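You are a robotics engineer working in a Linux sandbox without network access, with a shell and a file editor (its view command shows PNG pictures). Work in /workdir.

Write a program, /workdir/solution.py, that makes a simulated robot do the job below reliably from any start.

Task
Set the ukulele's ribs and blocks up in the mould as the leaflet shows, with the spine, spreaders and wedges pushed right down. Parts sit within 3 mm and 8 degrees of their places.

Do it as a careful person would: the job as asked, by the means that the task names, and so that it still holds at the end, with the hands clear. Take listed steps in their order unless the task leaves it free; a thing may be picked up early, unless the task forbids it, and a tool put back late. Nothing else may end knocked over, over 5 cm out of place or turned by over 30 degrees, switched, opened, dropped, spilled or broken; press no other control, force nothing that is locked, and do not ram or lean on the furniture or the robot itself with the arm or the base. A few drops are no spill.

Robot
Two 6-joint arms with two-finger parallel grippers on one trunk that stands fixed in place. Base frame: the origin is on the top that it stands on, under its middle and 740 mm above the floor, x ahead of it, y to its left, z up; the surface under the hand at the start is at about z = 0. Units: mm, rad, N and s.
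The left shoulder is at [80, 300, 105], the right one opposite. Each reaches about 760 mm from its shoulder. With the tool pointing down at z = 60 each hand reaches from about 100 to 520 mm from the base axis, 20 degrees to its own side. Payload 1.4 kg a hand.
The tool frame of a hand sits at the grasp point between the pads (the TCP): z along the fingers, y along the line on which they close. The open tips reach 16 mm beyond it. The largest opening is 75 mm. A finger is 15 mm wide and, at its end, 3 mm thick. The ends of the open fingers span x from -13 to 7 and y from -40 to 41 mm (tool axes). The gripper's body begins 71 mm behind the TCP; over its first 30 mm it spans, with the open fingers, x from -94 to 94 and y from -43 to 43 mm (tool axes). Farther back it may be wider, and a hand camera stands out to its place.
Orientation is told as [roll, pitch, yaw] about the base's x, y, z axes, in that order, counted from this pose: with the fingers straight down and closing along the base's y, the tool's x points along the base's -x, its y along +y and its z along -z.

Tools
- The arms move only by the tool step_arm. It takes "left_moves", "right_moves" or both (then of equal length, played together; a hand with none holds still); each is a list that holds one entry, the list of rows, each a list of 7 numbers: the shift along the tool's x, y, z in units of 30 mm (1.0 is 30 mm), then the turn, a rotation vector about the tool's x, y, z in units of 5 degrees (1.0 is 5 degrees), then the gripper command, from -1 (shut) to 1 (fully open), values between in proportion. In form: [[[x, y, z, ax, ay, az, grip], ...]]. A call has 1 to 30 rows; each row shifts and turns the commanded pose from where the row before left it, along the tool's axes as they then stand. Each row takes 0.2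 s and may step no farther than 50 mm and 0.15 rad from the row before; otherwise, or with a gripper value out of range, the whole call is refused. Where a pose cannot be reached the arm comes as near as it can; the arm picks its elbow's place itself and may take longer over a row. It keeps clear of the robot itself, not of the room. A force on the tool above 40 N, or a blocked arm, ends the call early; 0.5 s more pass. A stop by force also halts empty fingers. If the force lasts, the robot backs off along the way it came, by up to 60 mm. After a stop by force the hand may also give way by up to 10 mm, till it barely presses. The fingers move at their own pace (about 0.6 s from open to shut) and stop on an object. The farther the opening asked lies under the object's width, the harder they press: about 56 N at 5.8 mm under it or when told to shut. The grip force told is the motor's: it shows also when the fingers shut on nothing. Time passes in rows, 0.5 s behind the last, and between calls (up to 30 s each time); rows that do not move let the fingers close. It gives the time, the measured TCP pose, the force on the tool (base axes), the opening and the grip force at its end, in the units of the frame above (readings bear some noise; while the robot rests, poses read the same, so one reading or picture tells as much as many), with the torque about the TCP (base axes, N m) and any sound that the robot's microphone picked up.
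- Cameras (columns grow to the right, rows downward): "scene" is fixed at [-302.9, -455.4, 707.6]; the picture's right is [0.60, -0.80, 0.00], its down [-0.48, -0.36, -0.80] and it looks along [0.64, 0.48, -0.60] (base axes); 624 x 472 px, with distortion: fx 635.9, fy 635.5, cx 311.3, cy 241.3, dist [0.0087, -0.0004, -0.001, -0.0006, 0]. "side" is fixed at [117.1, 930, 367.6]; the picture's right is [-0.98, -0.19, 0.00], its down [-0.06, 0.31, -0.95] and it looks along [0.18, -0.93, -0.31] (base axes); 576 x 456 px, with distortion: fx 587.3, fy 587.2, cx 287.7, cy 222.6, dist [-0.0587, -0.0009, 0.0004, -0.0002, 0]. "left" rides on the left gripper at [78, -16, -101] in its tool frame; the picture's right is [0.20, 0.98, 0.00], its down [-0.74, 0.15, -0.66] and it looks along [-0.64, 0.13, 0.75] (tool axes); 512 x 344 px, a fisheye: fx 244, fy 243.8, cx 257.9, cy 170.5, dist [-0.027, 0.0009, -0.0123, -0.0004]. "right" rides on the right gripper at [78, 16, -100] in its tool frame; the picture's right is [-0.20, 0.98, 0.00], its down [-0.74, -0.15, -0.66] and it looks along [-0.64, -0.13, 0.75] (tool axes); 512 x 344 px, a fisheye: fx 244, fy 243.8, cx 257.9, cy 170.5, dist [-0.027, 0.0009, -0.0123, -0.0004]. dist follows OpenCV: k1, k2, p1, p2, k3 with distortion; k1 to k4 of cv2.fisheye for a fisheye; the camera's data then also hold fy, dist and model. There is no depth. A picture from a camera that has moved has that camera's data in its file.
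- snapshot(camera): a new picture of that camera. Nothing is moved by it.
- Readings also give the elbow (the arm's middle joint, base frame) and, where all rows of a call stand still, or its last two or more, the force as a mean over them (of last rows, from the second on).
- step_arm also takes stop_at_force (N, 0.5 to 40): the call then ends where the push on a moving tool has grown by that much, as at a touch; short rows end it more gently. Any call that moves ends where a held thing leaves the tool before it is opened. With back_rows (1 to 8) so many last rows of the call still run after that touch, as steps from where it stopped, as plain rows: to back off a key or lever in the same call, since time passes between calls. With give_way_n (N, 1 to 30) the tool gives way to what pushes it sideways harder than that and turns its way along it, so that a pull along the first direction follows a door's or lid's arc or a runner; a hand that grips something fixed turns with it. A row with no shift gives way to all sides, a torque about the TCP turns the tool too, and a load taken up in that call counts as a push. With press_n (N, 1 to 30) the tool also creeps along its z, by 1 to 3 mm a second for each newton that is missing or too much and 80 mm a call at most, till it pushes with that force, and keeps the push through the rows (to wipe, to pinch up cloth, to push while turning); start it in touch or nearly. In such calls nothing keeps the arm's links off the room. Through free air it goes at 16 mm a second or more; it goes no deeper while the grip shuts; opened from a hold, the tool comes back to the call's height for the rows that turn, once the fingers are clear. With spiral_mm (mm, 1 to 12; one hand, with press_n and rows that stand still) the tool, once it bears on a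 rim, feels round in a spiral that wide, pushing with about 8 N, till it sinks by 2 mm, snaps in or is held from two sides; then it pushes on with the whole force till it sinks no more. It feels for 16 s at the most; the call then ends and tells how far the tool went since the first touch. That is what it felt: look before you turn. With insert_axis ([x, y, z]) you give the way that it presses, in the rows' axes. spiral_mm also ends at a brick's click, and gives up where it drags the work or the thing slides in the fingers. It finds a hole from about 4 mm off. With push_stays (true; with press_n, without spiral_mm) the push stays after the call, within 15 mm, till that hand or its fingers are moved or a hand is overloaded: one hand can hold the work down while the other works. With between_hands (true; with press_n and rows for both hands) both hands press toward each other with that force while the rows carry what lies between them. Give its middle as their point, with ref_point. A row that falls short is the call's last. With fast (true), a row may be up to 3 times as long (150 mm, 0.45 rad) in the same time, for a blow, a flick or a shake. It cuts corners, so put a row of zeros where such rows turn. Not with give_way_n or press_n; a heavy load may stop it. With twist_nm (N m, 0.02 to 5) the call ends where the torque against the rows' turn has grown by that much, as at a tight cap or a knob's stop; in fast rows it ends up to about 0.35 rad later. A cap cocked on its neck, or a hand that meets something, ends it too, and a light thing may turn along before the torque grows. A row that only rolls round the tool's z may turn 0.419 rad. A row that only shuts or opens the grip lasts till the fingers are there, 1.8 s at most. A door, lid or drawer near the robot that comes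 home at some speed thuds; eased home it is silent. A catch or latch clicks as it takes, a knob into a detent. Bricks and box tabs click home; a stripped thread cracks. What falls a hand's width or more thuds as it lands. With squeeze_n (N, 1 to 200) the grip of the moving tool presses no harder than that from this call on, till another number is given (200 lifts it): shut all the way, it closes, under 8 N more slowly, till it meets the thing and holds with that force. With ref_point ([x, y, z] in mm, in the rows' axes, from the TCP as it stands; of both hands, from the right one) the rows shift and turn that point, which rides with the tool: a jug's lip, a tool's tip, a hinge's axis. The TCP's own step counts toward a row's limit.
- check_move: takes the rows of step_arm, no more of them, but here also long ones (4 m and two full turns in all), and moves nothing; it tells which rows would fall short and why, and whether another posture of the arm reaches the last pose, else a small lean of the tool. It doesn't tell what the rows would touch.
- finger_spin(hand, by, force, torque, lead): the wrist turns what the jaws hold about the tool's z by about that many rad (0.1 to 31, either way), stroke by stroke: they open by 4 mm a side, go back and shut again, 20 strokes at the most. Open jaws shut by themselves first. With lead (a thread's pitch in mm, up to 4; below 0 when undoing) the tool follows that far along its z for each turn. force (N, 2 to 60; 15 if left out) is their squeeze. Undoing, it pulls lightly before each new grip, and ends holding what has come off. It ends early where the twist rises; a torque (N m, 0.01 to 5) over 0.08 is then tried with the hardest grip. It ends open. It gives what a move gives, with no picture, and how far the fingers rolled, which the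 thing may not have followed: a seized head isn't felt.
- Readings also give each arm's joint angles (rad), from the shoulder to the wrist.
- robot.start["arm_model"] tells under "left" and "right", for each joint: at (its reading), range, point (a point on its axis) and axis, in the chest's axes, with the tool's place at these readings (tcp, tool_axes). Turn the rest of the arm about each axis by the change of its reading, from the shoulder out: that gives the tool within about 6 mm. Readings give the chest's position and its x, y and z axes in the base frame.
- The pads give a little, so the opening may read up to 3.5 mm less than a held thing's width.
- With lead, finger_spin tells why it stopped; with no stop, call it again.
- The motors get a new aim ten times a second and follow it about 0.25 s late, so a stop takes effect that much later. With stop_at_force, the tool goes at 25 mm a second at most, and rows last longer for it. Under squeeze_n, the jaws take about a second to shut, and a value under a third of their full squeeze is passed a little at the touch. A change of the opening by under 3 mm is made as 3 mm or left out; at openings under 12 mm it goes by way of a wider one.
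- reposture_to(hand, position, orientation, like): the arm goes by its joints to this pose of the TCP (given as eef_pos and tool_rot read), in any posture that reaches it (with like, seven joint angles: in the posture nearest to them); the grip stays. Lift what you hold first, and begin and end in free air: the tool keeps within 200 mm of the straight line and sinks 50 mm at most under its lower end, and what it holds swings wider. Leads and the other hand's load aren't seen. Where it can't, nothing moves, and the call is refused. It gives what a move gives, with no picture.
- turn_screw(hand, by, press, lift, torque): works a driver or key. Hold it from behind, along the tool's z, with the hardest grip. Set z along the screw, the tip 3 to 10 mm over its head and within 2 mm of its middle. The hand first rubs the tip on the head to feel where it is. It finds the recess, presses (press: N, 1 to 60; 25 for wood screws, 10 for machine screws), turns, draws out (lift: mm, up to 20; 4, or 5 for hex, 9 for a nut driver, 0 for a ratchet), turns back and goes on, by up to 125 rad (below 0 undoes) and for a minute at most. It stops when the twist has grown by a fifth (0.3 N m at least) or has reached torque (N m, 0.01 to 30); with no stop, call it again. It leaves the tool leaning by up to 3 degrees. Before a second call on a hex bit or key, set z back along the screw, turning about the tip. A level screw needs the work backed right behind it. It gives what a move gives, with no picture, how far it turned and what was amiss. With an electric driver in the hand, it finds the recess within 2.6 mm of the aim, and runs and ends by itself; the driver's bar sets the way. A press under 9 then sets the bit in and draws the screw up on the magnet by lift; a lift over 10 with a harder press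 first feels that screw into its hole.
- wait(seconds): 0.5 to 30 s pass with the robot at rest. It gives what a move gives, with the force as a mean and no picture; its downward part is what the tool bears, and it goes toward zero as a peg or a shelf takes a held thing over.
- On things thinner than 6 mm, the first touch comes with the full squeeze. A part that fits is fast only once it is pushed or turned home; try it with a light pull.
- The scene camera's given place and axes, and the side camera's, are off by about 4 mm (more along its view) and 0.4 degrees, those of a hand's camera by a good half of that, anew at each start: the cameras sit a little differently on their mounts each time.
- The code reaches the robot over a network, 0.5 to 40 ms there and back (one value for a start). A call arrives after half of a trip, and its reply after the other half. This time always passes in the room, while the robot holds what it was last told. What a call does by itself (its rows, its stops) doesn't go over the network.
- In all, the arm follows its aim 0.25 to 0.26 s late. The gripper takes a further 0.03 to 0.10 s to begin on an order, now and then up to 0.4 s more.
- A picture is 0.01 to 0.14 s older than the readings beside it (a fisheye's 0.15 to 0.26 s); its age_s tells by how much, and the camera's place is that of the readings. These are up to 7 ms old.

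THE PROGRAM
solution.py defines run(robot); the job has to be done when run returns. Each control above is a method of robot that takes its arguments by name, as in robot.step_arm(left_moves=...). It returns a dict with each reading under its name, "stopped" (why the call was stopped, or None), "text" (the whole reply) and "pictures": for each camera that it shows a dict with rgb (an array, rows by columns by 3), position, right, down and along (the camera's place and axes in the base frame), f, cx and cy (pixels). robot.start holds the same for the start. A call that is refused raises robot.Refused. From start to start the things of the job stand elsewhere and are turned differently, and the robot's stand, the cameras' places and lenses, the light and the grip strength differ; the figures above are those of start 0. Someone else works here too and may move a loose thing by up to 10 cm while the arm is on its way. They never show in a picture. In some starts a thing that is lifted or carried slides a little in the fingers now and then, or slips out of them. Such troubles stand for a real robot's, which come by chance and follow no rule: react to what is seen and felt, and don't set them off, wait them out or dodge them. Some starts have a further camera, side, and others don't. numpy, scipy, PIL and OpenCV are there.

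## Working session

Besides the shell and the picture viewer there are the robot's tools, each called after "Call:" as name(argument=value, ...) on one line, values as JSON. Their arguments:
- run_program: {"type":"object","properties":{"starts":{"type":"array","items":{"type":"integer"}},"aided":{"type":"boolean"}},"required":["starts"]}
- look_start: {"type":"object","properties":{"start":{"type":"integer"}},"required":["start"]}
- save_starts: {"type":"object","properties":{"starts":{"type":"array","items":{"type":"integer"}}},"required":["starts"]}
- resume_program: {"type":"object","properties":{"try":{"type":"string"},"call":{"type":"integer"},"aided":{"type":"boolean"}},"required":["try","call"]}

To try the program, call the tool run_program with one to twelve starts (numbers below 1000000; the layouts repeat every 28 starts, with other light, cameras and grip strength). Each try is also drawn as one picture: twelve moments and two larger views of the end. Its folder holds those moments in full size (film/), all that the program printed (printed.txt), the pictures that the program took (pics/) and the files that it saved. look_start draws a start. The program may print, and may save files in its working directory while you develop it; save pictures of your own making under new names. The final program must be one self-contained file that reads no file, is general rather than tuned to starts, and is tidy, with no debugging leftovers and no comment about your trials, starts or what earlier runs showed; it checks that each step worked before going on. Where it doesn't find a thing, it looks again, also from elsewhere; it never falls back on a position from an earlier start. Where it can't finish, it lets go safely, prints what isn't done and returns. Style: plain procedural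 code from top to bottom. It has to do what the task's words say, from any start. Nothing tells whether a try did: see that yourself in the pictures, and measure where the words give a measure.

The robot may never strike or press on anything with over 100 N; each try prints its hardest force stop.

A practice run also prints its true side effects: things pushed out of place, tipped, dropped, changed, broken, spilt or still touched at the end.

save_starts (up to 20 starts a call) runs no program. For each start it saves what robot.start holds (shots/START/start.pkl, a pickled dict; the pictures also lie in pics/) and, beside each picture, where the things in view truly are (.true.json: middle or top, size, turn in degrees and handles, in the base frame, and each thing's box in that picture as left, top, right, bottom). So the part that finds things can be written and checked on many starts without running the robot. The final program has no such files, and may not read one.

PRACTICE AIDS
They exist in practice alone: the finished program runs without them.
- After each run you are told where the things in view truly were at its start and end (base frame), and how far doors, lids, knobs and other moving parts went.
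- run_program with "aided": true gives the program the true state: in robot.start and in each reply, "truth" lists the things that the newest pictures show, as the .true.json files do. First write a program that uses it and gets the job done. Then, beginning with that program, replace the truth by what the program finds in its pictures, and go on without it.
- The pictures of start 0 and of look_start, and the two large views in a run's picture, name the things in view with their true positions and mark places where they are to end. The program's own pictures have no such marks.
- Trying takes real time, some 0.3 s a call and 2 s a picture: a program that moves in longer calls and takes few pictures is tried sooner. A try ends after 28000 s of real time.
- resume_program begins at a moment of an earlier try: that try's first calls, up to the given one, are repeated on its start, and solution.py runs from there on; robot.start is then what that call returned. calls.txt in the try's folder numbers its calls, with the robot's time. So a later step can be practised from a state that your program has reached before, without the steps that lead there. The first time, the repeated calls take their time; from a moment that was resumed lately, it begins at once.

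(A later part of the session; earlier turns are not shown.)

View /workdir/v/a.png

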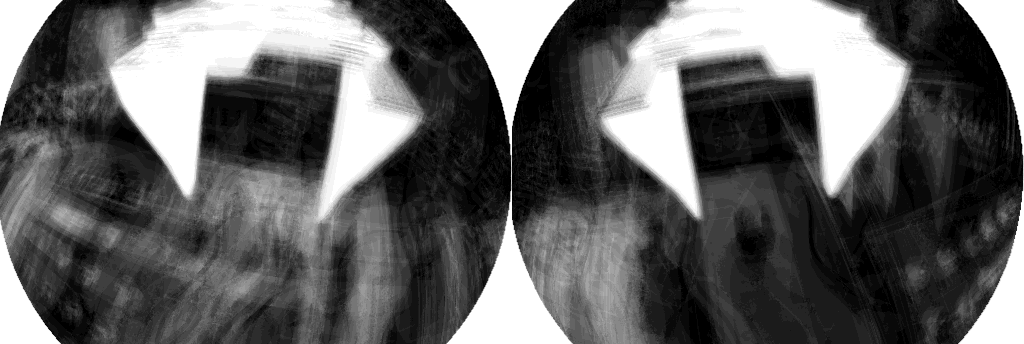

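```bash
cd /workdir; ls; ls dev; wc -l dev/*.py; ls runs
```

```text
dev
pics
runs
shots
solution.py
start0
v
__pycache__
ba0.py
ba1.pkl
ba2.pkl
base0.py
cam0.py
edge0.py
ex2.py
ex3.py
ex4.py
kin0.py
mont.py
mould0.py
parts0.py
t1.py
t10.py
t11.py
t12.py
t13.py
t2.py
t3.py
t4.py
t5.py
t6.py
t7.py
t8.py
t9.py
   24 dev/ba0.py
   17 dev/base0.py
   38 dev/cam0.py
  125 dev/edge0.py
   42 dev/ex2.py
   38 dev/ex3.py
   72 dev/ex4.py
   41 dev/kin0.py
   15 dev/mont.py
   26 dev/mould0.py
   35 dev/parts0.py
   24 dev/t1.py
   59 dev/t10.py
   21 dev/t11.py
   10 dev/t12.py
   22 dev/t13.py
   10 dev/t2.py
   14 dev/t3.py
   29 dev/t4.py
   10 dev/t5.py
   29 dev/t6.py
   16 dev/t7.py
    9 dev/t8.py
    5 dev/t9.py
  731 total
003_start0
004_start2
004_start24
005_start2
006_start5
```

```bash
cd /workdir/dev; cat kin0.py base0.py cam0.py edge0.py mould0.py
```

```text
import numpy as np, pickle
from scipy.spatial.transform import Rotation as Rot
R0=np.diag([-1.,1,-1])
def rot(roll=0,pitch=0,yaw=0): return Rot.from_euler('xyz',[roll,pitch,yaw]).as_matrix()@R0
def mk(R,p):
    T=np.eye(4);T[:3,:3]=R;T[:3,3]=p;return T
J=[0,1,3,4,5,6]
class Arm:
    def __init__(s,m,chest):
        s.at=np.array(m['at'])[J];s.pt=np.array(m['point'])[J]+chest;s.ax=np.array(m['axis'])[J];s.ax/=np.linalg.norm(s.ax,axis=1)[:,None]
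        s.rng=np.array(m['range'])[J]
        U,_,V=np.linalg.svd(np.array(m['tool_axes']).T)
        s.T0=mk(U@V,np.array(m['tcp'])+chest)
    def fk(s,q,full=False):
        T=np.eye(4);P=[];A=[]
        for i in range(6):
            P.append(T[:3,:3]@s.pt[i]+T[:3,3]);A.append(T[:3,:3]@s.ax[i])
            R=Rot.from_rotvec(s.ax[i]*(q[i]-s.at[i])).as_matrix()
            T=T@mk(R,s.pt[i]-R@s.pt[i])
        T=T@s.T0
        return (T,np.array(P),np.array(A)) if full else T
    def ik(s,T,q=None):
        if q is None:
            q=s.at.copy(); q[0]=np.arctan2(T[1,3]-s.pt[0,1],T[0,3]-s.pt[0,0])*s.ax[0,2]
        q=q.copy()
        for it in range(40):
            F,P,A=s.fk(q,True)
            e=np.r_[T[:3,3]-F[:3,3],200*Rot.from_matrix(T[:3,:3]@F[:3,:3].T).as_rotvec()]
            if np.linalg.norm(e)<.05:break
            Jm=np.vstack([np.cross(A,F[:3,3]-P).T,200*A.T])
            dq=np.linalg.solve(Jm.T@Jm+20*np.eye(6),Jm.T@e)
            q=q+dq*min(1,.5/np.abs(dq).max())
        ok=np.linalg.norm(e)<1
        return q,(np.minimum(q-s.rng[:,0],s.rng[:,1]-q).min() if ok else -9)
if __name__=='__main__':
    d=pickle.load(open('../shots/0/start.pkl','rb'))
    a=Arm(d['arm_model']['left'],np.array(d['chest position']))
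    for pitch in (0,-.3,-.6):
      print('pitch',pitch,' cols r=',list(range(80,620,40)))
      for z in (30,60,100,140,180,220,260,300,350,400):
        print(z,' '.join('%5.2f'%a.ik(mk(rot(0,pitch,0),[60+r,300,z]))[1] for r in range(80,620,40)))
import numpy as np, pickle, time, os, cv2
from scipy.spatial.transform import Rotation as Rot
R0=np.diag([-1.,1,-1])
np.set_printoptions(precision=2,suppress=True,linewidth=200)
def rot(roll=0,pitch=0,yaw=0): return Rot.from_euler('xyz',[roll,pitch,yaw]).as_matrix()@R0
def mk(R,p):
    T=np.eye(4);T[:3,:3]=R;T[:3,3]=p;return T
def pose(r,h): return mk(rot(*r[h+'_tool_rot']),r[h+'_eef_pos'])
def rows(A,B,g,step=25,turn=.12):
    d=B[:3,3]-A[:3,3]; w=Rot.from_matrix(A[:3,:3].T@B[:3,:3]).as_rotvec()
    n=int(max(1,np.ceil(np.linalg.norm(d)/step),np.ceil(np.linalg.norm(w)/turn)))
    out=[]
    for i in range(n):
        R=A[:3,:3]@Rot.from_rotvec(w*i/n).as_matrix()
        out.append([float(v) for v in [*(R.T@d/n/30),*(w/n/np.radians(5)),g]])
    return out
def diff(A,B): return np.r_[B[:3,3]-A[:3,3],np.degrees(Rot.from_matrix(B[:3,:3]@A[:3,:3].T).as_rotvec())]
import numpy as np, cv2, pickle, json, glob
from scipy.spatial.transform import Rotation as Rot
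np.set_printoptions(precision=2,suppress=True,linewidth=200)
def mk(R,p):
    T=np.eye(4);T[:3,:3]=R;T[:3,3]=p;return T
def camT(p):
    U,_,V=np.linalg.svd(np.array([p['right'],p['down'],p['along']]).T)
    return mk(U@V,p['position'])
def proj(p,T,X):
    c=(X-T[:3,3])@T[:3,:3]; k=p['dist']
    x,y,z=c[...,0],c[...,1],c[...,2]
    if p['model']=='fisheye':
        r=np.hypot(x,y)+1e-9; t=np.arctan2(r,z); t2=np.minimum(t*t,1.7)
        s=t*(1+t2*(k[0]+t2*(k[1]+t2*(k[2]+t2*k[3]))))/r
        u,v=x*s,y*s
    else:
        x,y=x/z,y/z; r2=x*x+y*y; s=1+r2*(k[0]+r2*(k[1]+r2*k[4]))
        u=x*s+2*k[2]*x*y+k[3]*(r2+2*x*x); v=y*s+k[2]*(r2+2*y*y)+2*k[3]*x*y
    return np.stack([p['f']*u+p['cx'],p['fy']*v+p['cy']],-1)
def ray(p,T,uv):
    K=np.array([[p['f'],0,p['cx']],[0,p['fy'],p['cy']],[0,0,1]]);uv=np.asarray(uv,float).reshape(-1,1,2)
    n=(cv2.fisheye.undistortPoints(uv,K,np.array(p['dist'])) if p['model']=='fisheye' else cv2.undistortPoints(uv,K,np.array(p['dist']))).reshape(-1,2)
    d=np.c_[n,np.ones(len(n))];d/=np.linalg.norm(d,axis=1)[:,None]
    return d@T[:3,:3].T
def ortho(p,T,z,x0,x1,y0,y1,res=.5,img=None):
    xs=np.arange(x1,x0,-res);ys=np.arange(y1,y0,-res)
    X=np.stack(np.broadcast_arrays(xs[:,None],ys[None,:],z),-1).astype(float)
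    uv=proj(p,T,X).astype(np.float32)
    return cv2.remap(p['rgb'] if img is None else img,uv[...,0],uv[...,1],cv2.INTER_CUBIC)
def start(s): return pickle.load(open(f'/workdir/shots/{s}/start.pkl','rb'))
def truth(s):
    seen={}
    for f in sorted(glob.glob(f'/workdir/shots/{s%28}/pics/*.true.json')):
        for t in json.load(open(f))['things']: seen[(t['name'],tuple(t['centre']))]=t
    return list(seen.values())
def mouldxy(s):
    w=np.array([t['centre'] for t in truth(s) if 'wedge' in t['name']]).mean(0)
    return np.array([w[0]-65,w[1],0])
from cam0 import *
from scipy.interpolate import CubicSpline
def unit(v): return v/(np.linalg.norm(v,axis=-1,keepdims=True)+1e-12)
def app(T,X): return X@T[:3,:3].T+T[:3,3]
def inv(T): return mk(T[:3,:3].T,-T[:3,:3].T@T[:3,3])
def twist(v,c=np.zeros(3)):
    R=Rot.from_rotvec(v[3:]).as_matrix(); return mk(R,v[:3]+c-R@c)
def prep(p):
    if 'lab' not in p:
        f=p['rgb'].astype(np.float32)
        l=np.log(f+25)*100
        p['lab']=np.ascontiguousarray(np.stack([l.mean(-1),1.2*(l[...,0]-l[...,1]),.8*(l[...,1]-l[...,2])],-1))
        g=cv2.GaussianBlur(f,(0,0),1)
        dark=((g.max(-1)<95)&(g.max(-1)-g.min(-1)<24)).astype(np.uint8)
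        dark=cv2.morphologyEx(dark,cv2.MORPH_OPEN,np.ones((3,3)))
        n,lb,st,_=cv2.connectedComponentsWithStats(dark)
        big=np.isin(lb,[i for i in range(1,n) if st[i,4]>400]).astype(np.uint8)
        p['mask']=cv2.dilate(big,np.ones((9,9)))>0
        p['mask'][:3]=p['mask'][-3:]=True;p['mask'][:,:3]=p['mask'][:,-3:]=True
    return p
def hidden(X,eye,quads,eps=.8):
    if len(quads)==0: return np.zeros(len(X),bool)
    q=(quads-eye).astype(np.float32);d=(X-eye).astype(np.float32)
    n=np.cross(q[:,2]-q[:,0],q[:,3]-q[:,1]);n=unit(n);h=(n*q[:,0]).sum(1);sg=np.sign(h)[:,None]
    hit=(d@(n*sg).T)>np.abs(h)+eps*.3
    for i in range(4): hit&=(d@(np.cross(q[:,i],q[:,(i+1)%4])*sg).T)>=0
    return hit.any(1)
def profiles(p,uv,nrm,L,step=.5):
    d=np.arange(-L,L+.01,step);t=np.c_[-nrm[:,1],nrm[:,0]]
    acc=0
    for o in(-1.2,0,1.2):
        g=(uv[:,None]+nrm[:,None]*d[None,:,None]+o*t[:,None]).astype(np.float32)
        acc=acc+cv2.remap(p['lab'],g[...,0],g[...,1],cv2.INTER_CUBIC,borderMode=cv2.BORDER_REPLICATE)
    gr=(acc[:,2:]-acc[:,:-2])/(6*step)
    return d[1:-1],np.linalg.norm(gr,axis=-1)
def screen(p,T,X,tan):
    uv=proj(p,T,X);t=proj(p,T,X+.3*tan)-uv;ln=np.linalg.norm(t,axis=1)/.3;t=unit(t)
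    return uv,np.c_[t[:,1],-t[:,0]],ln
def inview(p,T,X,uv):
    H,W=p['rgb'].shape[:2]
    c=(X-T[:3,3])@T[:3,:3]
    ok=(uv[:,0]>0)&(uv[:,0]<W-1)&(uv[:,1]>0)&(uv[:,1]<H-1)&(unit(c)[:,2]>.45)
    i=np.clip(np.round(uv).astype(int),0,[W-1,H-1])
    return ok&~p['mask'][i[:,1],i[:,0]]
def peaks(p,uv,nrm,sig):
    d,g=profiles(p,uv,nrm,max(3,2.5*sig)+1)
    a,b,c=g[:,:-2],g[:,1:-1],g[:,2:]
    pk=(b>=a)&(b>c)
    pos=d[1:-1]+.25*(a-c)/np.minimum(a-2*b+c,-1e-6)
    st=b*b/(b*b+25)
    sc=np.where(pk,st*np.exp(-.5*np.minimum((pos/sig)**2,50)),0)
    k=sc.argmax(1);i=np.arange(len(uv))
    return np.where(sc[i,k]>0,pos[i,k],0),sc[i,k]
def respmaps(p,blur):
    l=cv2.GaussianBlur(p['lab'],(0,0),.8)
    gx=cv2.Sobel(l,-1,1,0)/8;gy=cv2.Sobel(l,-1,0,1)/8
    xx,xy,yy=(gx*gx).sum(-1),(gx*gy).sum(-1),(gy*gy).sum(-1);out=[]
    for a in np.arange(12)*np.pi/12:
        c,s=np.cos(a),np.sin(a);e=c*c*xx+2*c*s*xy+s*s*yy;tot=xx+yy
        r=(e/(tot+1e-3))**6*tot/(tot+16)*~p['mask']
        r=cv2.dilate(r.astype(np.float32),np.ones((3,3)))
        out.append(cv2.GaussianBlur(r,(0,0),blur))
    return np.array(out)
def coarse(p,T,shape,span=9,step=1.):
    R=respmaps(p,2);H,W=R.shape[1:]
    X,tan,quads=shape['pts'],shape['tan'],shape['quads']
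    v=~hidden(X,T[:3,3],quads);X,tan=X[v][::3],tan[v][::3]
    best=(-1,T)
    g=np.radians(np.arange(-span,span+.01,step))
    for roll in np.radians([-6,-3,0,3,6]):
        T1=T@twist(np.array([0,0,0,0,0,roll]))
        uv,n,ln=screen(p,T1,X,tan);b=np.round(np.arctan2(n[:,1],n[:,0])/(np.pi/12)).astype(int)%12
        w=np.array([[a,c,0] for a in g for c in g]);Rs=Rot.from_rotvec(w).as_matrix()
        c=((X-T1[:3,3])@T1[:3,:3])@Rs
        u=np.round(proj(p,np.eye(4),c)).astype(int)
        s=R[b[None],np.clip(u[...,1],0,H-1),np.clip(u[...,0],0,W-1)]*(unit(c)[...,2]>.4)
        s=s.sum(1);k=s.argmax()
        if s[k]>best[0]:best=(s[k],T1@mk(Rs[k],np.zeros(3)))
    return best[1]
def match(p,T,shape,sig,occ=None):
    X,tan=shape['pts'],shape['tan']
    uv,n,ln=screen(p,T,X,tan)
    i=np.flatnonzero(inview(p,T,X,uv))
    i=i[~hidden(X[i],T[:3,3],shape['quads'] if occ is None else occ)]
    if len(i)==0:return i,uv[i],n[i],np.zeros(0),np.zeros(0)
    off,w=peaks(p,uv[i],n[i],sig)
    return i,uv[i]+n[i]*off[:,None],n[i],w*np.minimum(1,ln[i]),off
def fitcam(p,T,shape,sigs=(5,4,3,2,2,1.5,1,1,.8),prior=(20,.2)):
    T0=T
    for sig in sigs:
        i,tg,n,w,off=match(p,T,shape,sig);X=shape['pts'][i]
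        f=lambda v:((proj(p,T@twist(v),X)-tg)*n).sum(1)
        r=f(np.zeros(6));e=np.array([.1]*3+[1e-3]*3)
        J=np.array([(f(np.eye(6)[k]*e[k])-r)/e[k] for k in range(6)]).T
        D=inv(T0)@T;dv=np.r_[D[:3,3],Rot.from_matrix(D[:3,:3]).as_rotvec()];P=np.diag(1/np.repeat(prior,3)**2.)
        H=J.T@(J*w[:,None])/sig**2
        T=T@twist(-np.linalg.solve(H+P,J.T@(w*r)/sig**2+P@dv))
    return T,len(i),w.sum()/max(1,len(i)),np.sqrt((w*off**2).sum()/(w.sum()+1e-9))
def draw(p,T,shapes,s=2,crop=None,flip=True):
    im=cv2.resize(p['rgb'][...,::-1],None,fx=s,fy=s,interpolation=cv2.INTER_CUBIC)
    occ=np.concatenate([h['quads'] for h in shapes])
    for h in shapes:
        uv=proj(p,T,h['pts']);v=inview(p,T,h['pts'],uv)&~hidden(h['pts'],T[:3,3],occ)
        for u in np.round((uv[v]+.5)*s-.5).astype(int): cv2.circle(im,(int(u[0]),int(u[1])),1 if s>2 else 0,(255,255,0),-1)
    if flip: im=im[::-1,::-1]
    if crop: im=im[int(crop[1]*s):int(crop[3]*s),int(crop[0]*s):int(crop[2]*s)]
    return np.ascontiguousarray(im)
def line(P,closed=False,n=None,sp=2.5):
    """samples on a polyline; n fixes the count per segment"""
    P=np.asarray(P,float)
    if closed:P=np.r_[P,P[:1]]
    pts=[];tan=[]
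    for k,(a,b) in enumerate(zip(P[:-1],P[1:])):
        m=max(1,int(round(np.linalg.norm(b-a)/sp))) if n is None else (n[k] if hasattr(n,'__len__') else n)
        if m==0: continue
        pts.append(a+(b-a)*((np.arange(m)+.5)/m)[:,None]);tan.append(np.tile(unit(b-a),(m,1)))
    return np.concatenate(pts),np.concatenate(tan)
def at(P,z): return np.c_[P,np.full(len(P),z)]
def walls(P,z0,z1,closed=True):
    Q=np.roll(P,-1,0)
    q=np.stack([at(P,z0),at(Q,z0),at(Q,z1),at(P,z1)],1)
    return q if closed else q[:-1]
def shape(lines,quads): return dict(pts=np.concatenate([l[0] for l in lines]),tan=np.concatenate([l[1] for l in lines]),quads=np.concatenate(quads))
def moved(h,T): return dict(h,pts=app(T,h['pts']),tan=h['tan']@T[:3,:3].T,quads=app(T,h['quads']))
def join(hs): return {k:np.concatenate([h[k] for h in hs]) for k in('pts','tan','quads')}
from edge0 import *
ANG=np.radians([0,8,16,24,32,42,54,66,78,90,102,114,126,138,150,160,170,180])
P0=dict(top=52.,floor=14.,L=145.,W=107.5,rc=20.,dot=132.,dotr=6.,g0=117.,g1=99.,g2=87.,g3=-87.,g4=-101.,g5=-117.,w0=19.3,w1=7.3,w2=9.3,w3=7.3,w4=15.3)
hx=np.array([[119,0],[117,22],[108,43],[92,57],[68,62.5],[45,58],[20,51],[0,56],[-20,69],[-40,78],[-58,81],[-80,75],[-100,58],[-113,35],[-119,0]],float)
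a=np.arctan2(hx[:,1],hx[:,0]);r=np.hypot(*hx.T)
for i,v in enumerate(CubicSpline(a,r,bc_type='clamped')(ANG)):P0[f'r{i}']=float(v)
TH=np.radians(np.r_[np.arange(0,40,1.5),np.arange(40,140,2.5),np.arange(140,180,1.6),180])
def half(P):
    r=CubicSpline(ANG,[P[f'r{i}'] for i in range(len(ANG))],bc_type='clamped')(TH)
    return np.c_[r*np.cos(TH),r*np.sin(TH)]
def mould(P):
    h=half(P);cav=np.r_[h,h[-2:0:-1]*[1,-1]]
    out=[];a=np.linspace(0,np.pi/2,9)
    for k,(sx,sy) in enumerate([(1,1),(-1,1),(-1,-1),(1,-1)]):
        out+=list(np.c_[sx*(P['L']-P['rc'])+P['rc']*np.cos(a+k*np.pi/2),sy*(P['W']-P['rc'])+P['rc']*np.sin(a+k*np.pi/2)])
    out=np.array(out);no=([1]*8+[70]+[1]*8+[50])*2
    g=[]
    for i in range(5): g+=[(P[f'g{i}'],P[f'w{i}']),(P[f'g{i+1}'],P[f'w{i}'])]
    g=np.array(g);g=np.r_[g,g[::-1]*[1,-1]];ng=[8,5,5,1,60,1,5,4,8,14,8,4,5,1,60,1,5,5,8,16]
    a=np.arange(16)*np.pi/8;dot=np.c_[P['dot']+P['dotr']*np.cos(a),P['dotr']*np.sin(a)]
    L=[line(at(cav,P['top']),True,1),line(at(cav,P['floor']),True,1),line(at(out,P['top']),True,no),line(at(g,P['floor']),True,ng),line(at(dot,P['top']),True,1),line(at(out,0),True,no)]
    c2=cav[::2];o2=c2*np.minimum((P['L']-6)/(np.abs(c2[:,:1])+1e-9),(P['W']-6)/(np.abs(c2[:,1:])+1e-9))
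    cap=np.stack([at(c,P['top']) for c in(c2*1.01,np.roll(c2,-1,0)*1.01,np.roll(o2,-1,0),o2)],1)
    s=shape(L,[walls(cav,P['floor']-1,P['top']),walls(out,0,P['top']),cap])
    s['grp']=np.concatenate([np.full(len(l[0]),i) for i,l in enumerate(L)])
    return s
```

```bash
cd /workdir/dev; cat parts0.py ba0.py ex4.py; cat t10.py; cat ../shots/0/pics/000_scene.true.json | head -c 3000; ls ../shots/0/pics
```

```text
from ba0 import *
def Tz(x,y,yaw,z=0): return mk(Rot.from_euler('z',yaw).as_matrix(),[x,y,z])
def box(x0,x1,y0,y1,z0,z1,e=.3):
    P=np.array([[x0+e,y0+e],[x1-e,y0+e],[x1-e,y1-e],[x0+e,y1-e]])
    return np.r_[walls(P,z0+e,z1-e),[at(P,z1-e)],[at(P,z0+e)]]
def slab(prof,t,n,boxes,nc=6):
    prof=np.array(prof,float)
    L=[line(np.c_[prof[:,0],np.full(len(prof),s*t/2),prof[:,1]],True,n) for s in(1,-1)]
    L+=[line([[x,-t/2,z],[x,t/2,z]],n=nc) for x,z in prof]
    return shape(L,[box(a,b,-t/2,t/2,c,d) for a,b,c,d in boxes])
def block(w,t,h): return slab([(-w/2,0),(w/2,0),(w/2,h),(-w/2,h)],t,[14,25,14,25],[(-w/2,w/2,0,h)])
def spine(P):
    L,h,d,w=P['sL']/2,P['sH'],P['sD'],P['sW']/2;c=[P['s1'],P['s2'],P['s3']]
    prof=[(L,h),(L,0),(-L,0),(-L,h)]
    for x in c:prof+=[(x-w,h),(x-w,d),(x+w,d),(x+w,h)]
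    xs=[-L]+[x+s*w for x in c for s in(-1,1)]+[L]
    return slab(prof,P['sT'],[14,60,14,6,6,6,6,24,6,6,6,10,6,6,6,3],[(-L,L,0,d)]+[(xs[i],xs[i+1],d-1,h) for i in(0,2,4,6)])
def spreader(P,k):
    L,h,d,w=P[k+'L']/2,P['pH'],P['pD'],P['pW']/2;a,b=P['pA'],P['pB']
    prof=[(L,h),(L,a),(L-b,0),(w,0),(w,d),(-w,d),(-w,0),(-L+b,0),(-L,a),(-L,h)]
    return slab(prof,P['pT'],[14,3,20,6,6,6,20,3,14,50],[(-L+1,-w,0,d+1),(w,L-1,0,d+1),(-L,L,d,h)])
def ribline(P):
    th=np.radians(P['a0'])+TH*(P['a1']-P['a0'])/180
    r=CubicSpline(ANG,[P[f'b{i}'] for i in range(len(ANG))],bc_type='clamped')(th)
    c=np.c_[r*np.cos(th),r*np.sin(th)];t=unit(np.gradient(c,axis=0));n=np.c_[t[:,1],-t[:,0]]
    return c,c-n*P['bt']
def rib(P,sg):
    o,i=[c*[1,sg] for c in ribline(P)];H=P['bH']
    L=[line(at(c,z),n=1) for c in(o,i) for z in(H,0)]+[line([[*c[k],0],[*c[k],H]],n=16) for c in(o,i) for k in(0,-1)]
    return shape(L,[walls((o+i)[::2]/2,0,H-.2,False)])
def groove(P):
    g=[]
    for i in range(5): g+=[(P[f'g{i}'],P[f'w{i}']),(P[f'g{i+1}'],P[f'w{i}'])]
    g=np.array(g);g=np.r_[g,g[::-1]*[1,-1]];ng=[8,5,5,1,60,1,5,4,8,14,8,4,5,1,60,1,5,5,8,16]
    return shape([line(at(g*[.9995,.99],P['gz']),True,ng)],[walls(g,P['gz']-1,P['floor']-.1)])
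from mould0 import *
def bundle(views,build,P,free,sigs,verbose=True,lam=1e-3,wfun=None):
    """views: list of [p,T]; shape parameters P[free] and all poses are fitted"""
    P=dict(P)
    for sig in sigs:
        S=build(P);D=[]
        for k in free:
            Q=dict(P);Q[k]+=.05;D.append((build(Q)['pts']-S['pts'])/.05)
        D=np.array(D);H=np.eye(len(free))*lam;g=np.zeros(len(free));keep=[];se=sw=0
        for v in views:
            p,T=v[0],v[1];i,tg,n,w,off=match(p,T,S,sig);X=S['pts'][i]
            if wfun is not None: w=w*wfun(S,i,T)
            f=lambda a:((proj(p,T@twist(a),X)-tg)*n).sum(1)
            r=f(np.zeros(6));e=np.array([.1]*3+[1e-3]*3)
            J=np.array([(f(np.eye(6)[k]*e[k])-r)/e[k] for k in range(6)]).T
            G=np.array([(((proj(p,T,X+np.eye(3)[k]*.1)-tg)*n).sum(1)-r)/.1 for k in range(3)]).T
            K=np.einsum('kij,ij->ik',D[:,i],G)
            A=np.linalg.inv(J.T@(J*w[:,None])+np.diag([1e-3]*3+[10]*3));B=J.T@(K*w[:,None]);a=J.T@(w*r)
            H+=K.T@(K*w[:,None])-B.T@A@B;g+=K.T@(w*r)-B.T@A@a;keep.append((A,B,a));se+=(w*off**2).sum();sw+=w.sum()
        d=-np.linalg.solve(H,g)
        for k,x in zip(free,d):P[k]+=x
        for v,(A,B,a) in zip(views,keep):v[1]=v[1]@twist(-A@(a+B@d))
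        if verbose:print(sig,round(np.sqrt(se/sw),3),int(sw),round(np.abs(d).max(),2))
    return P
import sys; sys.path.insert(0,'/workdir/dev')
from ba0 import *
from base0 import rows,pose,diff,rot
from kin0 import Arm,J
from scipy.optimize import least_squares
P,_=pickle.load(open('/workdir/dev/ba1.pkl','rb'));M=mould(P)
def run(robot):
    r=robot.start;log=[r];tr=r['truth']
    w=np.array([t['centre'] for t in tr if 'wedge' in t['name']]).mean(0);m=np.array([w[0]-65,w[1],0])
    arm={h:Arm(r['arm_model'][h],np.array(r['chest position'])) for h in('left','right')}
    cmd={h:pose(r,h) for h in arm};g={h:1 for h in arm};X={h:np.zeros(15) for h in arm};mount={h:inv(pose(r,h))@camT(r['pictures'][h]) for h in arm}
    def qn(h): return arm[h].ik(pose(r,h),np.array(r[h+'_joint angles'])[J])[0]
    def true(h,q,x=None):
        x=X[h] if x is None else x
        return mk(np.eye(3),x[:3])@arm[h].fk(q+x[3:9]/100)
    def raw(h,T,still=1,step=30):
        nonlocal r
        rw=rows(cmd[h],T,g[h],step,.14)+[[0,0,0,0,0,0,g[h]]]*still
        for k in range(0,len(rw),30): r=robot.step_arm(**{h+'_moves':[rw[k:k+30]]})
        cmd[h]=T
        if r['stopped']:print(r['stopped'],r['text']);cmd[h]=pose(r,h)
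    def go(h,T,fine=0,step=30):
        q,mg=arm[h].ik(mk(np.eye(3),-X[h][:3])@T)
        if mg<0:print('limit',mg)
        C=arm[h].fk(q-X[h][3:9]/100);raw(h,C,1,step)
        for k in range(fine):
            D=cmd[h].copy();D[:3,3]+=.8*(C[:3,3]-pose(r,h)[:3,3]);raw(h,D)
    def snap(h,tag):
        s=robot.snapshot(camera=h);log.append((tag,h,r,s,{k:true(k,qn(k)) for k in arm},true(h,qn(h))@mount[h]@twist(np.r_[X[h][9:12],X[h][12:]/100])));return s['pictures'][h]
    def grip(h,v):
        nonlocal r
        g[h]=v;r=robot.step_arm(**{h+'_moves':[[[0,0,0,0,0,0,v]]*2]})
    park={h:mk(rot(0,-.3,0),[270,sg*260,190]) for h,sg in(('left',1),('right',-1))}
    for h,sg in(('left',1),('right',-1)):
        D=[]
        for p,yaw in(([-40,170,160],-.5),([-90,60,170],0),([-30,60,150],-1.),([0,90,150],-1.6),([-20,30,130],-.3),([-60,120,160],.3)):
            az=np.arctan2(m[1]+sg*p[1]-sg*300,m[0]+p[0]-60)
            go(h,mk(Rot.from_rotvec(.2*np.array([np.sin(az),-np.cos(az),0])).as_matrix()@rot(0,0,sg*yaw),m+np.array(p)*[1,sg,1]))
            pic=prep(dict(snap(h,'cal')));T0=camT(pic);T0[:3,3]-=m
            T,n,ql,e=fitcam(pic,coarse(pic,T0,M),M);T[:3,3]+=m
            if ql>.4:D.append((qn(h),T))
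        pri=np.r_[[2,2,2],[4]*6,[2]*3,[.4]*3]
        def res(x):
            o=[]
            for q,T in D:
                C=true(h,q,x)@mount[h]@twist(np.r_[x[9:12],x[12:]/100]);o+=list(T[:3,3]-C[:3,3])+list(200*Rot.from_matrix(T[:3,:3]@C[:3,:3].T).as_rotvec())
            return np.r_[o,x/pri]
        X[h]=least_squares(res,np.zeros(15)).x;print(h,len(D),X[h],np.std(res(X[h])))
        go(h,park[h])
    def show(h,tag,zc):
        o='right' if h=='left' else 'left';sg=1 if h=='left' else -1
        go(h,mk(rot(0,-.25,0),[270,sg*110,190]))
        for yaw in(0,-sg*.8,-sg*1.5):
            az=-sg*.7
            go(h,mk(Rot.from_rotvec(.2*np.array([np.sin(az),-np.cos(az),0])).as_matrix()@rot(0,0,yaw),[260,sg*70,175]))
            go(o,mk(Rot.from_euler('z',sg*1.2).as_matrix()@rot(0,-1.0,0),[235,-sg*45,175+zc+45]));snap(o,tag)
        snap(h,tag+'own')
        go(o,park[o]);go(h,mk(rot(0,-.25,0),[270,sg*150,190]))
    for v in(1,.3,-.5,-1):
        grip('left',v);grip('right',v);snap('left','fing');snap('right','fing')
    show('left','empty',0)
    grip('left',1);grip('right',1)
    for name,h,dz,turn in(('walnut','left',2,0),('tail block','left',5,90),('medium','left',5,0),('neck','right',5,90),('spine','right',5,0),('short','right',5,0)):
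        t=[t for t in tr if name in t['name']];t=max(t,key=lambda t:t['centre'][1])
        c=np.array(t['centre'],float);c[2]=t['foot_top_z'][1]-dz;az=np.arctan2(c[1]-(300 if h=='left' else -300),c[0]-60)
        yaw=az+(np.radians(t['yaw']+turn)-az+np.pi/2)%np.pi-np.pi/2
        G=mk(rot(0,0,yaw),c);U=mk(Rot.from_rotvec(.25*np.array([np.sin(az),-np.cos(az),0])).as_matrix()@G[:3,:3],[c[0],c[1],185]);A=mk(G[:3,:3],c+[0,0,40])
        grip(h,.5);go(h,U);go(h,A,1);snap(h,name+'pre');go(h,G,2,15);snap(h,name+'at');grip(h,-1);snap(h,name+'held');back=cmd[h]
        print(name,diff(G,true(h,qn(h))),r[h+'_opening'],r[h+'_grip_force'])
        go(h,A,0,15);go(h,U);show(h,name,-c[2]+10)
        go(h,U);go(h,A,2);G2=G.copy();G2[2,3]+=3;go(h,G2,2,10);grip(h,.5);go(h,A);go(h,U);go(h,park[h])
    pickle.dump(log,open('log.pkl','wb'))
from parts0 import *
P,V=pickle.load(open('ba1.pkl','rb'))
V=[v for v in V if v[8]>.36 and v[7]>400]
seen=[];U=[]
for v in V:
    if all(np.linalg.norm(v[1][:3,3]-u[1][:3,3])>12 or v[3]!=u[3] for u in U):U.append(v)
log=pickle.load(open('../runs/003_start0/log.pkl','rb'));M=mould(P)
for h,r,s in log[1:]:
    p=prep(s['pictures'][h]);T0=camT(p);T0[:3,3]-=mouldxy(0)
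    T,n,q,e=fitcam(p,coarse(p,T0,M),M)
    if q>.4 and n>300:U.append([p,T,T0,0,h])
print(len(U))
P.update(sL=171,sH=40,sD=22,sW=18,sT=18,s1=-58.5,s2=23,s3=68,longL=152,mediumL=116,shortL=98,pH=47,pD=17,pW=19,pA=8,pB=2.5,pT=16,nW=38,nT=18,nH=72,tW=30,tT=16,a0=.3,a1=179.7,bt=2.5,bH=55,gz=P['floor']-4,wx=12,wy=14,wH=91,hx=26,hy=28,hH=30,wX=65,wY=152,g0=115.7)
for i in range(18):P[f'b{i}']=P[f'r{i}']-.6
poses=[]
for s in(0,2,24):
    m=mouldxy(s)
    for t in truth(s):
        k=[k for k in('rib','neck','tail block','spine','long','medium','short') if k in t['name']]
        if k:
            k=k[0];x,y,a=t['centre'][0]-m[0],t['centre'][1]-m[1],t['yaw']
            if k=='rib':k='ribL' if y>0 else 'ribR';a-=90*np.sign(y)
            P[f'{s}{k}x'],P[f'{s}{k}y'],P[f'{s}{k}a']=x,y,a;poses+=[f'{s}{k}{c}' for c in'xya']
def builder(s):
    def b(P):
        W=lambda k:Tz(P[f'{s}{k}x'],P[f'{s}{k}y'],np.radians(P[f'{s}{k}a']))
        M=mould(P)
        keep=M['grp']!=5;M['pts'],M['tan']=M['pts'][keep],M['tan'][keep]
        S=[M,groove(P),moved(spine(P),W('spine')),moved(block(P['nW'],P['nT'],P['nH']),W('neck')),moved(block(P['tW'],P['tT'],P['nH']),W('tail block'))]
        S+=[moved(spreader(P,k),W(k)) for k in('long','medium','short')]
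        for k,sg in(('ribL',1),('ribR',-1)):
            S+=[moved(rib(P,sg),W(k)@Tz(0,-sg*40.5,0)),moved(block(P['wx'],P['wy'],P['wH']),Tz(P['wX'],sg*P['wY'],0)),moved(block(P['hx'],P['hy'],P['hH']),Tz(P['wX'],sg*P['wY'],0))]
        return join(S)
    return b
def step(P,free,sig):
    H=np.eye(len(free))*.5;g=np.zeros(len(free));keep=[];se=sw=0
    for s in(0,2,24):
        b=builder(s);S=b(P);idx=[j for j,k in enumerate(free) if not k[0].isdigit() or k.startswith(str(s)) and not k[len(str(s))].isdigit()]
        D=np.array([(b({**P,free[j]:P[free[j]]+.05})['pts']-S['pts'])/.05 for j in idx])
        for v in U:
            if v[3]!=s:continue
            p,T=prep(v[0]),v[1];i,tg,n,w,off=match(p,T,S,sig);X=S['pts'][i]
            f=lambda a:((proj(p,T@twist(a),X)-tg)*n).sum(1)
            r=f(np.zeros(6));e=np.array([.1]*3+[1e-3]*3)
            J=np.array([(f(np.eye(6)[k]*e[k])-r)/e[k] for k in range(6)]).T
            G=np.array([(((proj(p,T,X+np.eye(3)[k]*.1)-tg)*n).sum(1)-r)/.1 for k in range(3)]).T
            K=np.zeros((len(i),len(free)));K[:,idx]=np.einsum('kij,ij->ik',D[:,i],G)
            A=np.linalg.inv(J.T@(J*w[:,None])+np.diag([1e-3]*3+[10]*3));B=J.T@(K*w[:,None]);a=J.T@(w*r)
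            H+=K.T@(K*w[:,None])-B.T@A@B;g+=K.T@(w*r)-B.T@A@a;keep.append((v,A,B,a));se+=(w*off**2).sum();sw+=w.sum()
    d=-np.linalg.solve(H,g)
    for k,x in zip(free,d):P[k]+=x
    for v,A,B,a in keep:v[1]=v[1]@twist(-A@(a+B@d))
    print(sig,round(np.sqrt(se/sw),3),int(sw),round(np.abs(d).max(),2),free[np.abs(d).argmax()],flush=True)
for sig in(3,2):step(P,poses+['top','floor','L','W','hx','hy','hH'],sig)
free=[k for k in P if k not in('wY','wX','wH')]
for sig in(2,1.5,1.2,1,.8,.8,.7,.7):step(P,free,sig)
print({k:round(float(v),2) for k,v in P.items()})
for v in U: v[0].pop('lab');v[0].pop('mask')
pickle.dump((P,U),open('ba2.pkl','wb'))
{"time_s": 0.0, "things": [{"name": "bent mahogany rib", "centre": [310.0, -60.0, 28.0], "size": [80.0, 236.0, 55.0], "yaw": -90.0, "tilt": 0, "foot_top_z": [0.0, 55.0], "box": [296, 242, 386, 359]}, {"name": "bent mahogany rib", "centre": [308.0, 309.0, 28.0], "size": [80.0, 236.0, 55.0], "yaw": 86.0, "tilt": 180, "foot_top_z": [0.0, 55.0], "box": [122, 183, 240, 271]}, {"name": "wide neck block", "centre": [180.0, -42.0, 36.0], "size": [38.0, 18.0, 72.0], "yaw": -94.0, "tilt": 0, "foot_top_z": [0.0, 72.0], "box": [268, 315, 296, 368]}, {"name": "narrow tail block", "centre": [138.0, 227.0, 36.0], "size": [30.0, 16.0, 72.0], "yaw": -104.0, "tilt": 0, "foot_top_z": [0.0, 72.0], "box": [122, 259, 147, 306]}, {"name": "notched spine", "centre": [350.0, -200.0, 20.0], "size": [171.0, 18.0, 40.0], "yaw": -11.0, "tilt": 0, "foot_top_z": [0.0, 40.0], "box": [393, 320, 428, 370]}, {"name": "long spreader", "centre": [393.0, 399.0, 24.0], "size": [152.0, 16.0, 47.0], "yaw": 168.0, "tilt": 0, "foot_top_z": [0.0, 47.0], "box": [140, 161, 213, 208]}, {"name": "short spreader", "centre": [211.0, -215.0, 24.0], "size": [98.0, 16.0, 47.0], "yaw":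 -125.0, "tilt": 0, "foot_top_z": [0.0, 47.0], "box": [376, 352, 406, 403]}, {"name": "medium spreader", "centre": [210.0, 403.0, 24.0], "size": [116.0, 16.0, 47.0], "yaw": 11.0, "tilt": 0, "foot_top_z": [0.0, 47.0], "box": [97, 201, 127, 248]}, {"name": "walnut wedge", "centre": [375.0, -32.0, 48.0], "size": [12.0, 14.0, 87.0], "yaw": 0.0, "tilt": 0, "foot_top_z": [4.0, 91.0], "box": [347, 240, 359, 273]}, {"name": "walnut wedge", "centre": [375.0, 272.0, 48.0], "size": [12.0, 14.0, 87.0], "yaw": 0.0, "tilt": 0, "foot_top_z": [4.0, 91.0], "box": [210, 179, 223, 210]}, {"name": "black jack socket", "centre": [278.0, -435.0, 11.0], "size": [20.0, 33.0, 21.0], "yaw": -90.0, "tilt": 0, "foot_top_z": [0.0, 21.0], "box": [561, 436, 583, 462]}, {"name": "brass saddle", "centre": [278.0, 456.0, 7.0], "size": [18.0, 15.0, 14.0], "yaw": -90.0, "tilt": 0, "foot_top_z": [0.0, 14.0]}, {"name": "leaflet", "centre": [570.0, 108.0, 133.0], "size": [420.0, 193.0, 265.0], "yaw": -89.0, "tilt": 0, "foot_top_z": [0.0, 265.0], "box": [236, 42, 481, 271]}, {"name": "blue tone potentiometer", "centre": [209.0, -435.0, 18.0], "size": [24.0, 35.0, 36.0], "yaw": -90.0, "tilt": 0, "foot_top_z": [0.0, 36.0], "box": [543, 470, 565, 482]}, {"name": "brass thumb nut", "centre": [228.0, 458.0, 5.0], "size": [18.0, 17.0, 10.0], "yaw": -90.0, "tilt": 0, "foot_top_z": [0.0, 10.0]}, {"name": "brass saddle", "centre": [278.0, 504.0, 7.0], "size": [18.0, 15.0, 14.0], "yaw": -90.0, "tilt": 0, "foot_top_z": [0.0, 14.0], "box": [98, 196, 105, 206]}]}000_left.json
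000_left.png
000_left.true.json
000_right.json
000_right.png
000_right.true.json
000_scene.json
000_scene.png
000_scene.true.json
000_side.json
000_side.png
000_side.true.json
```

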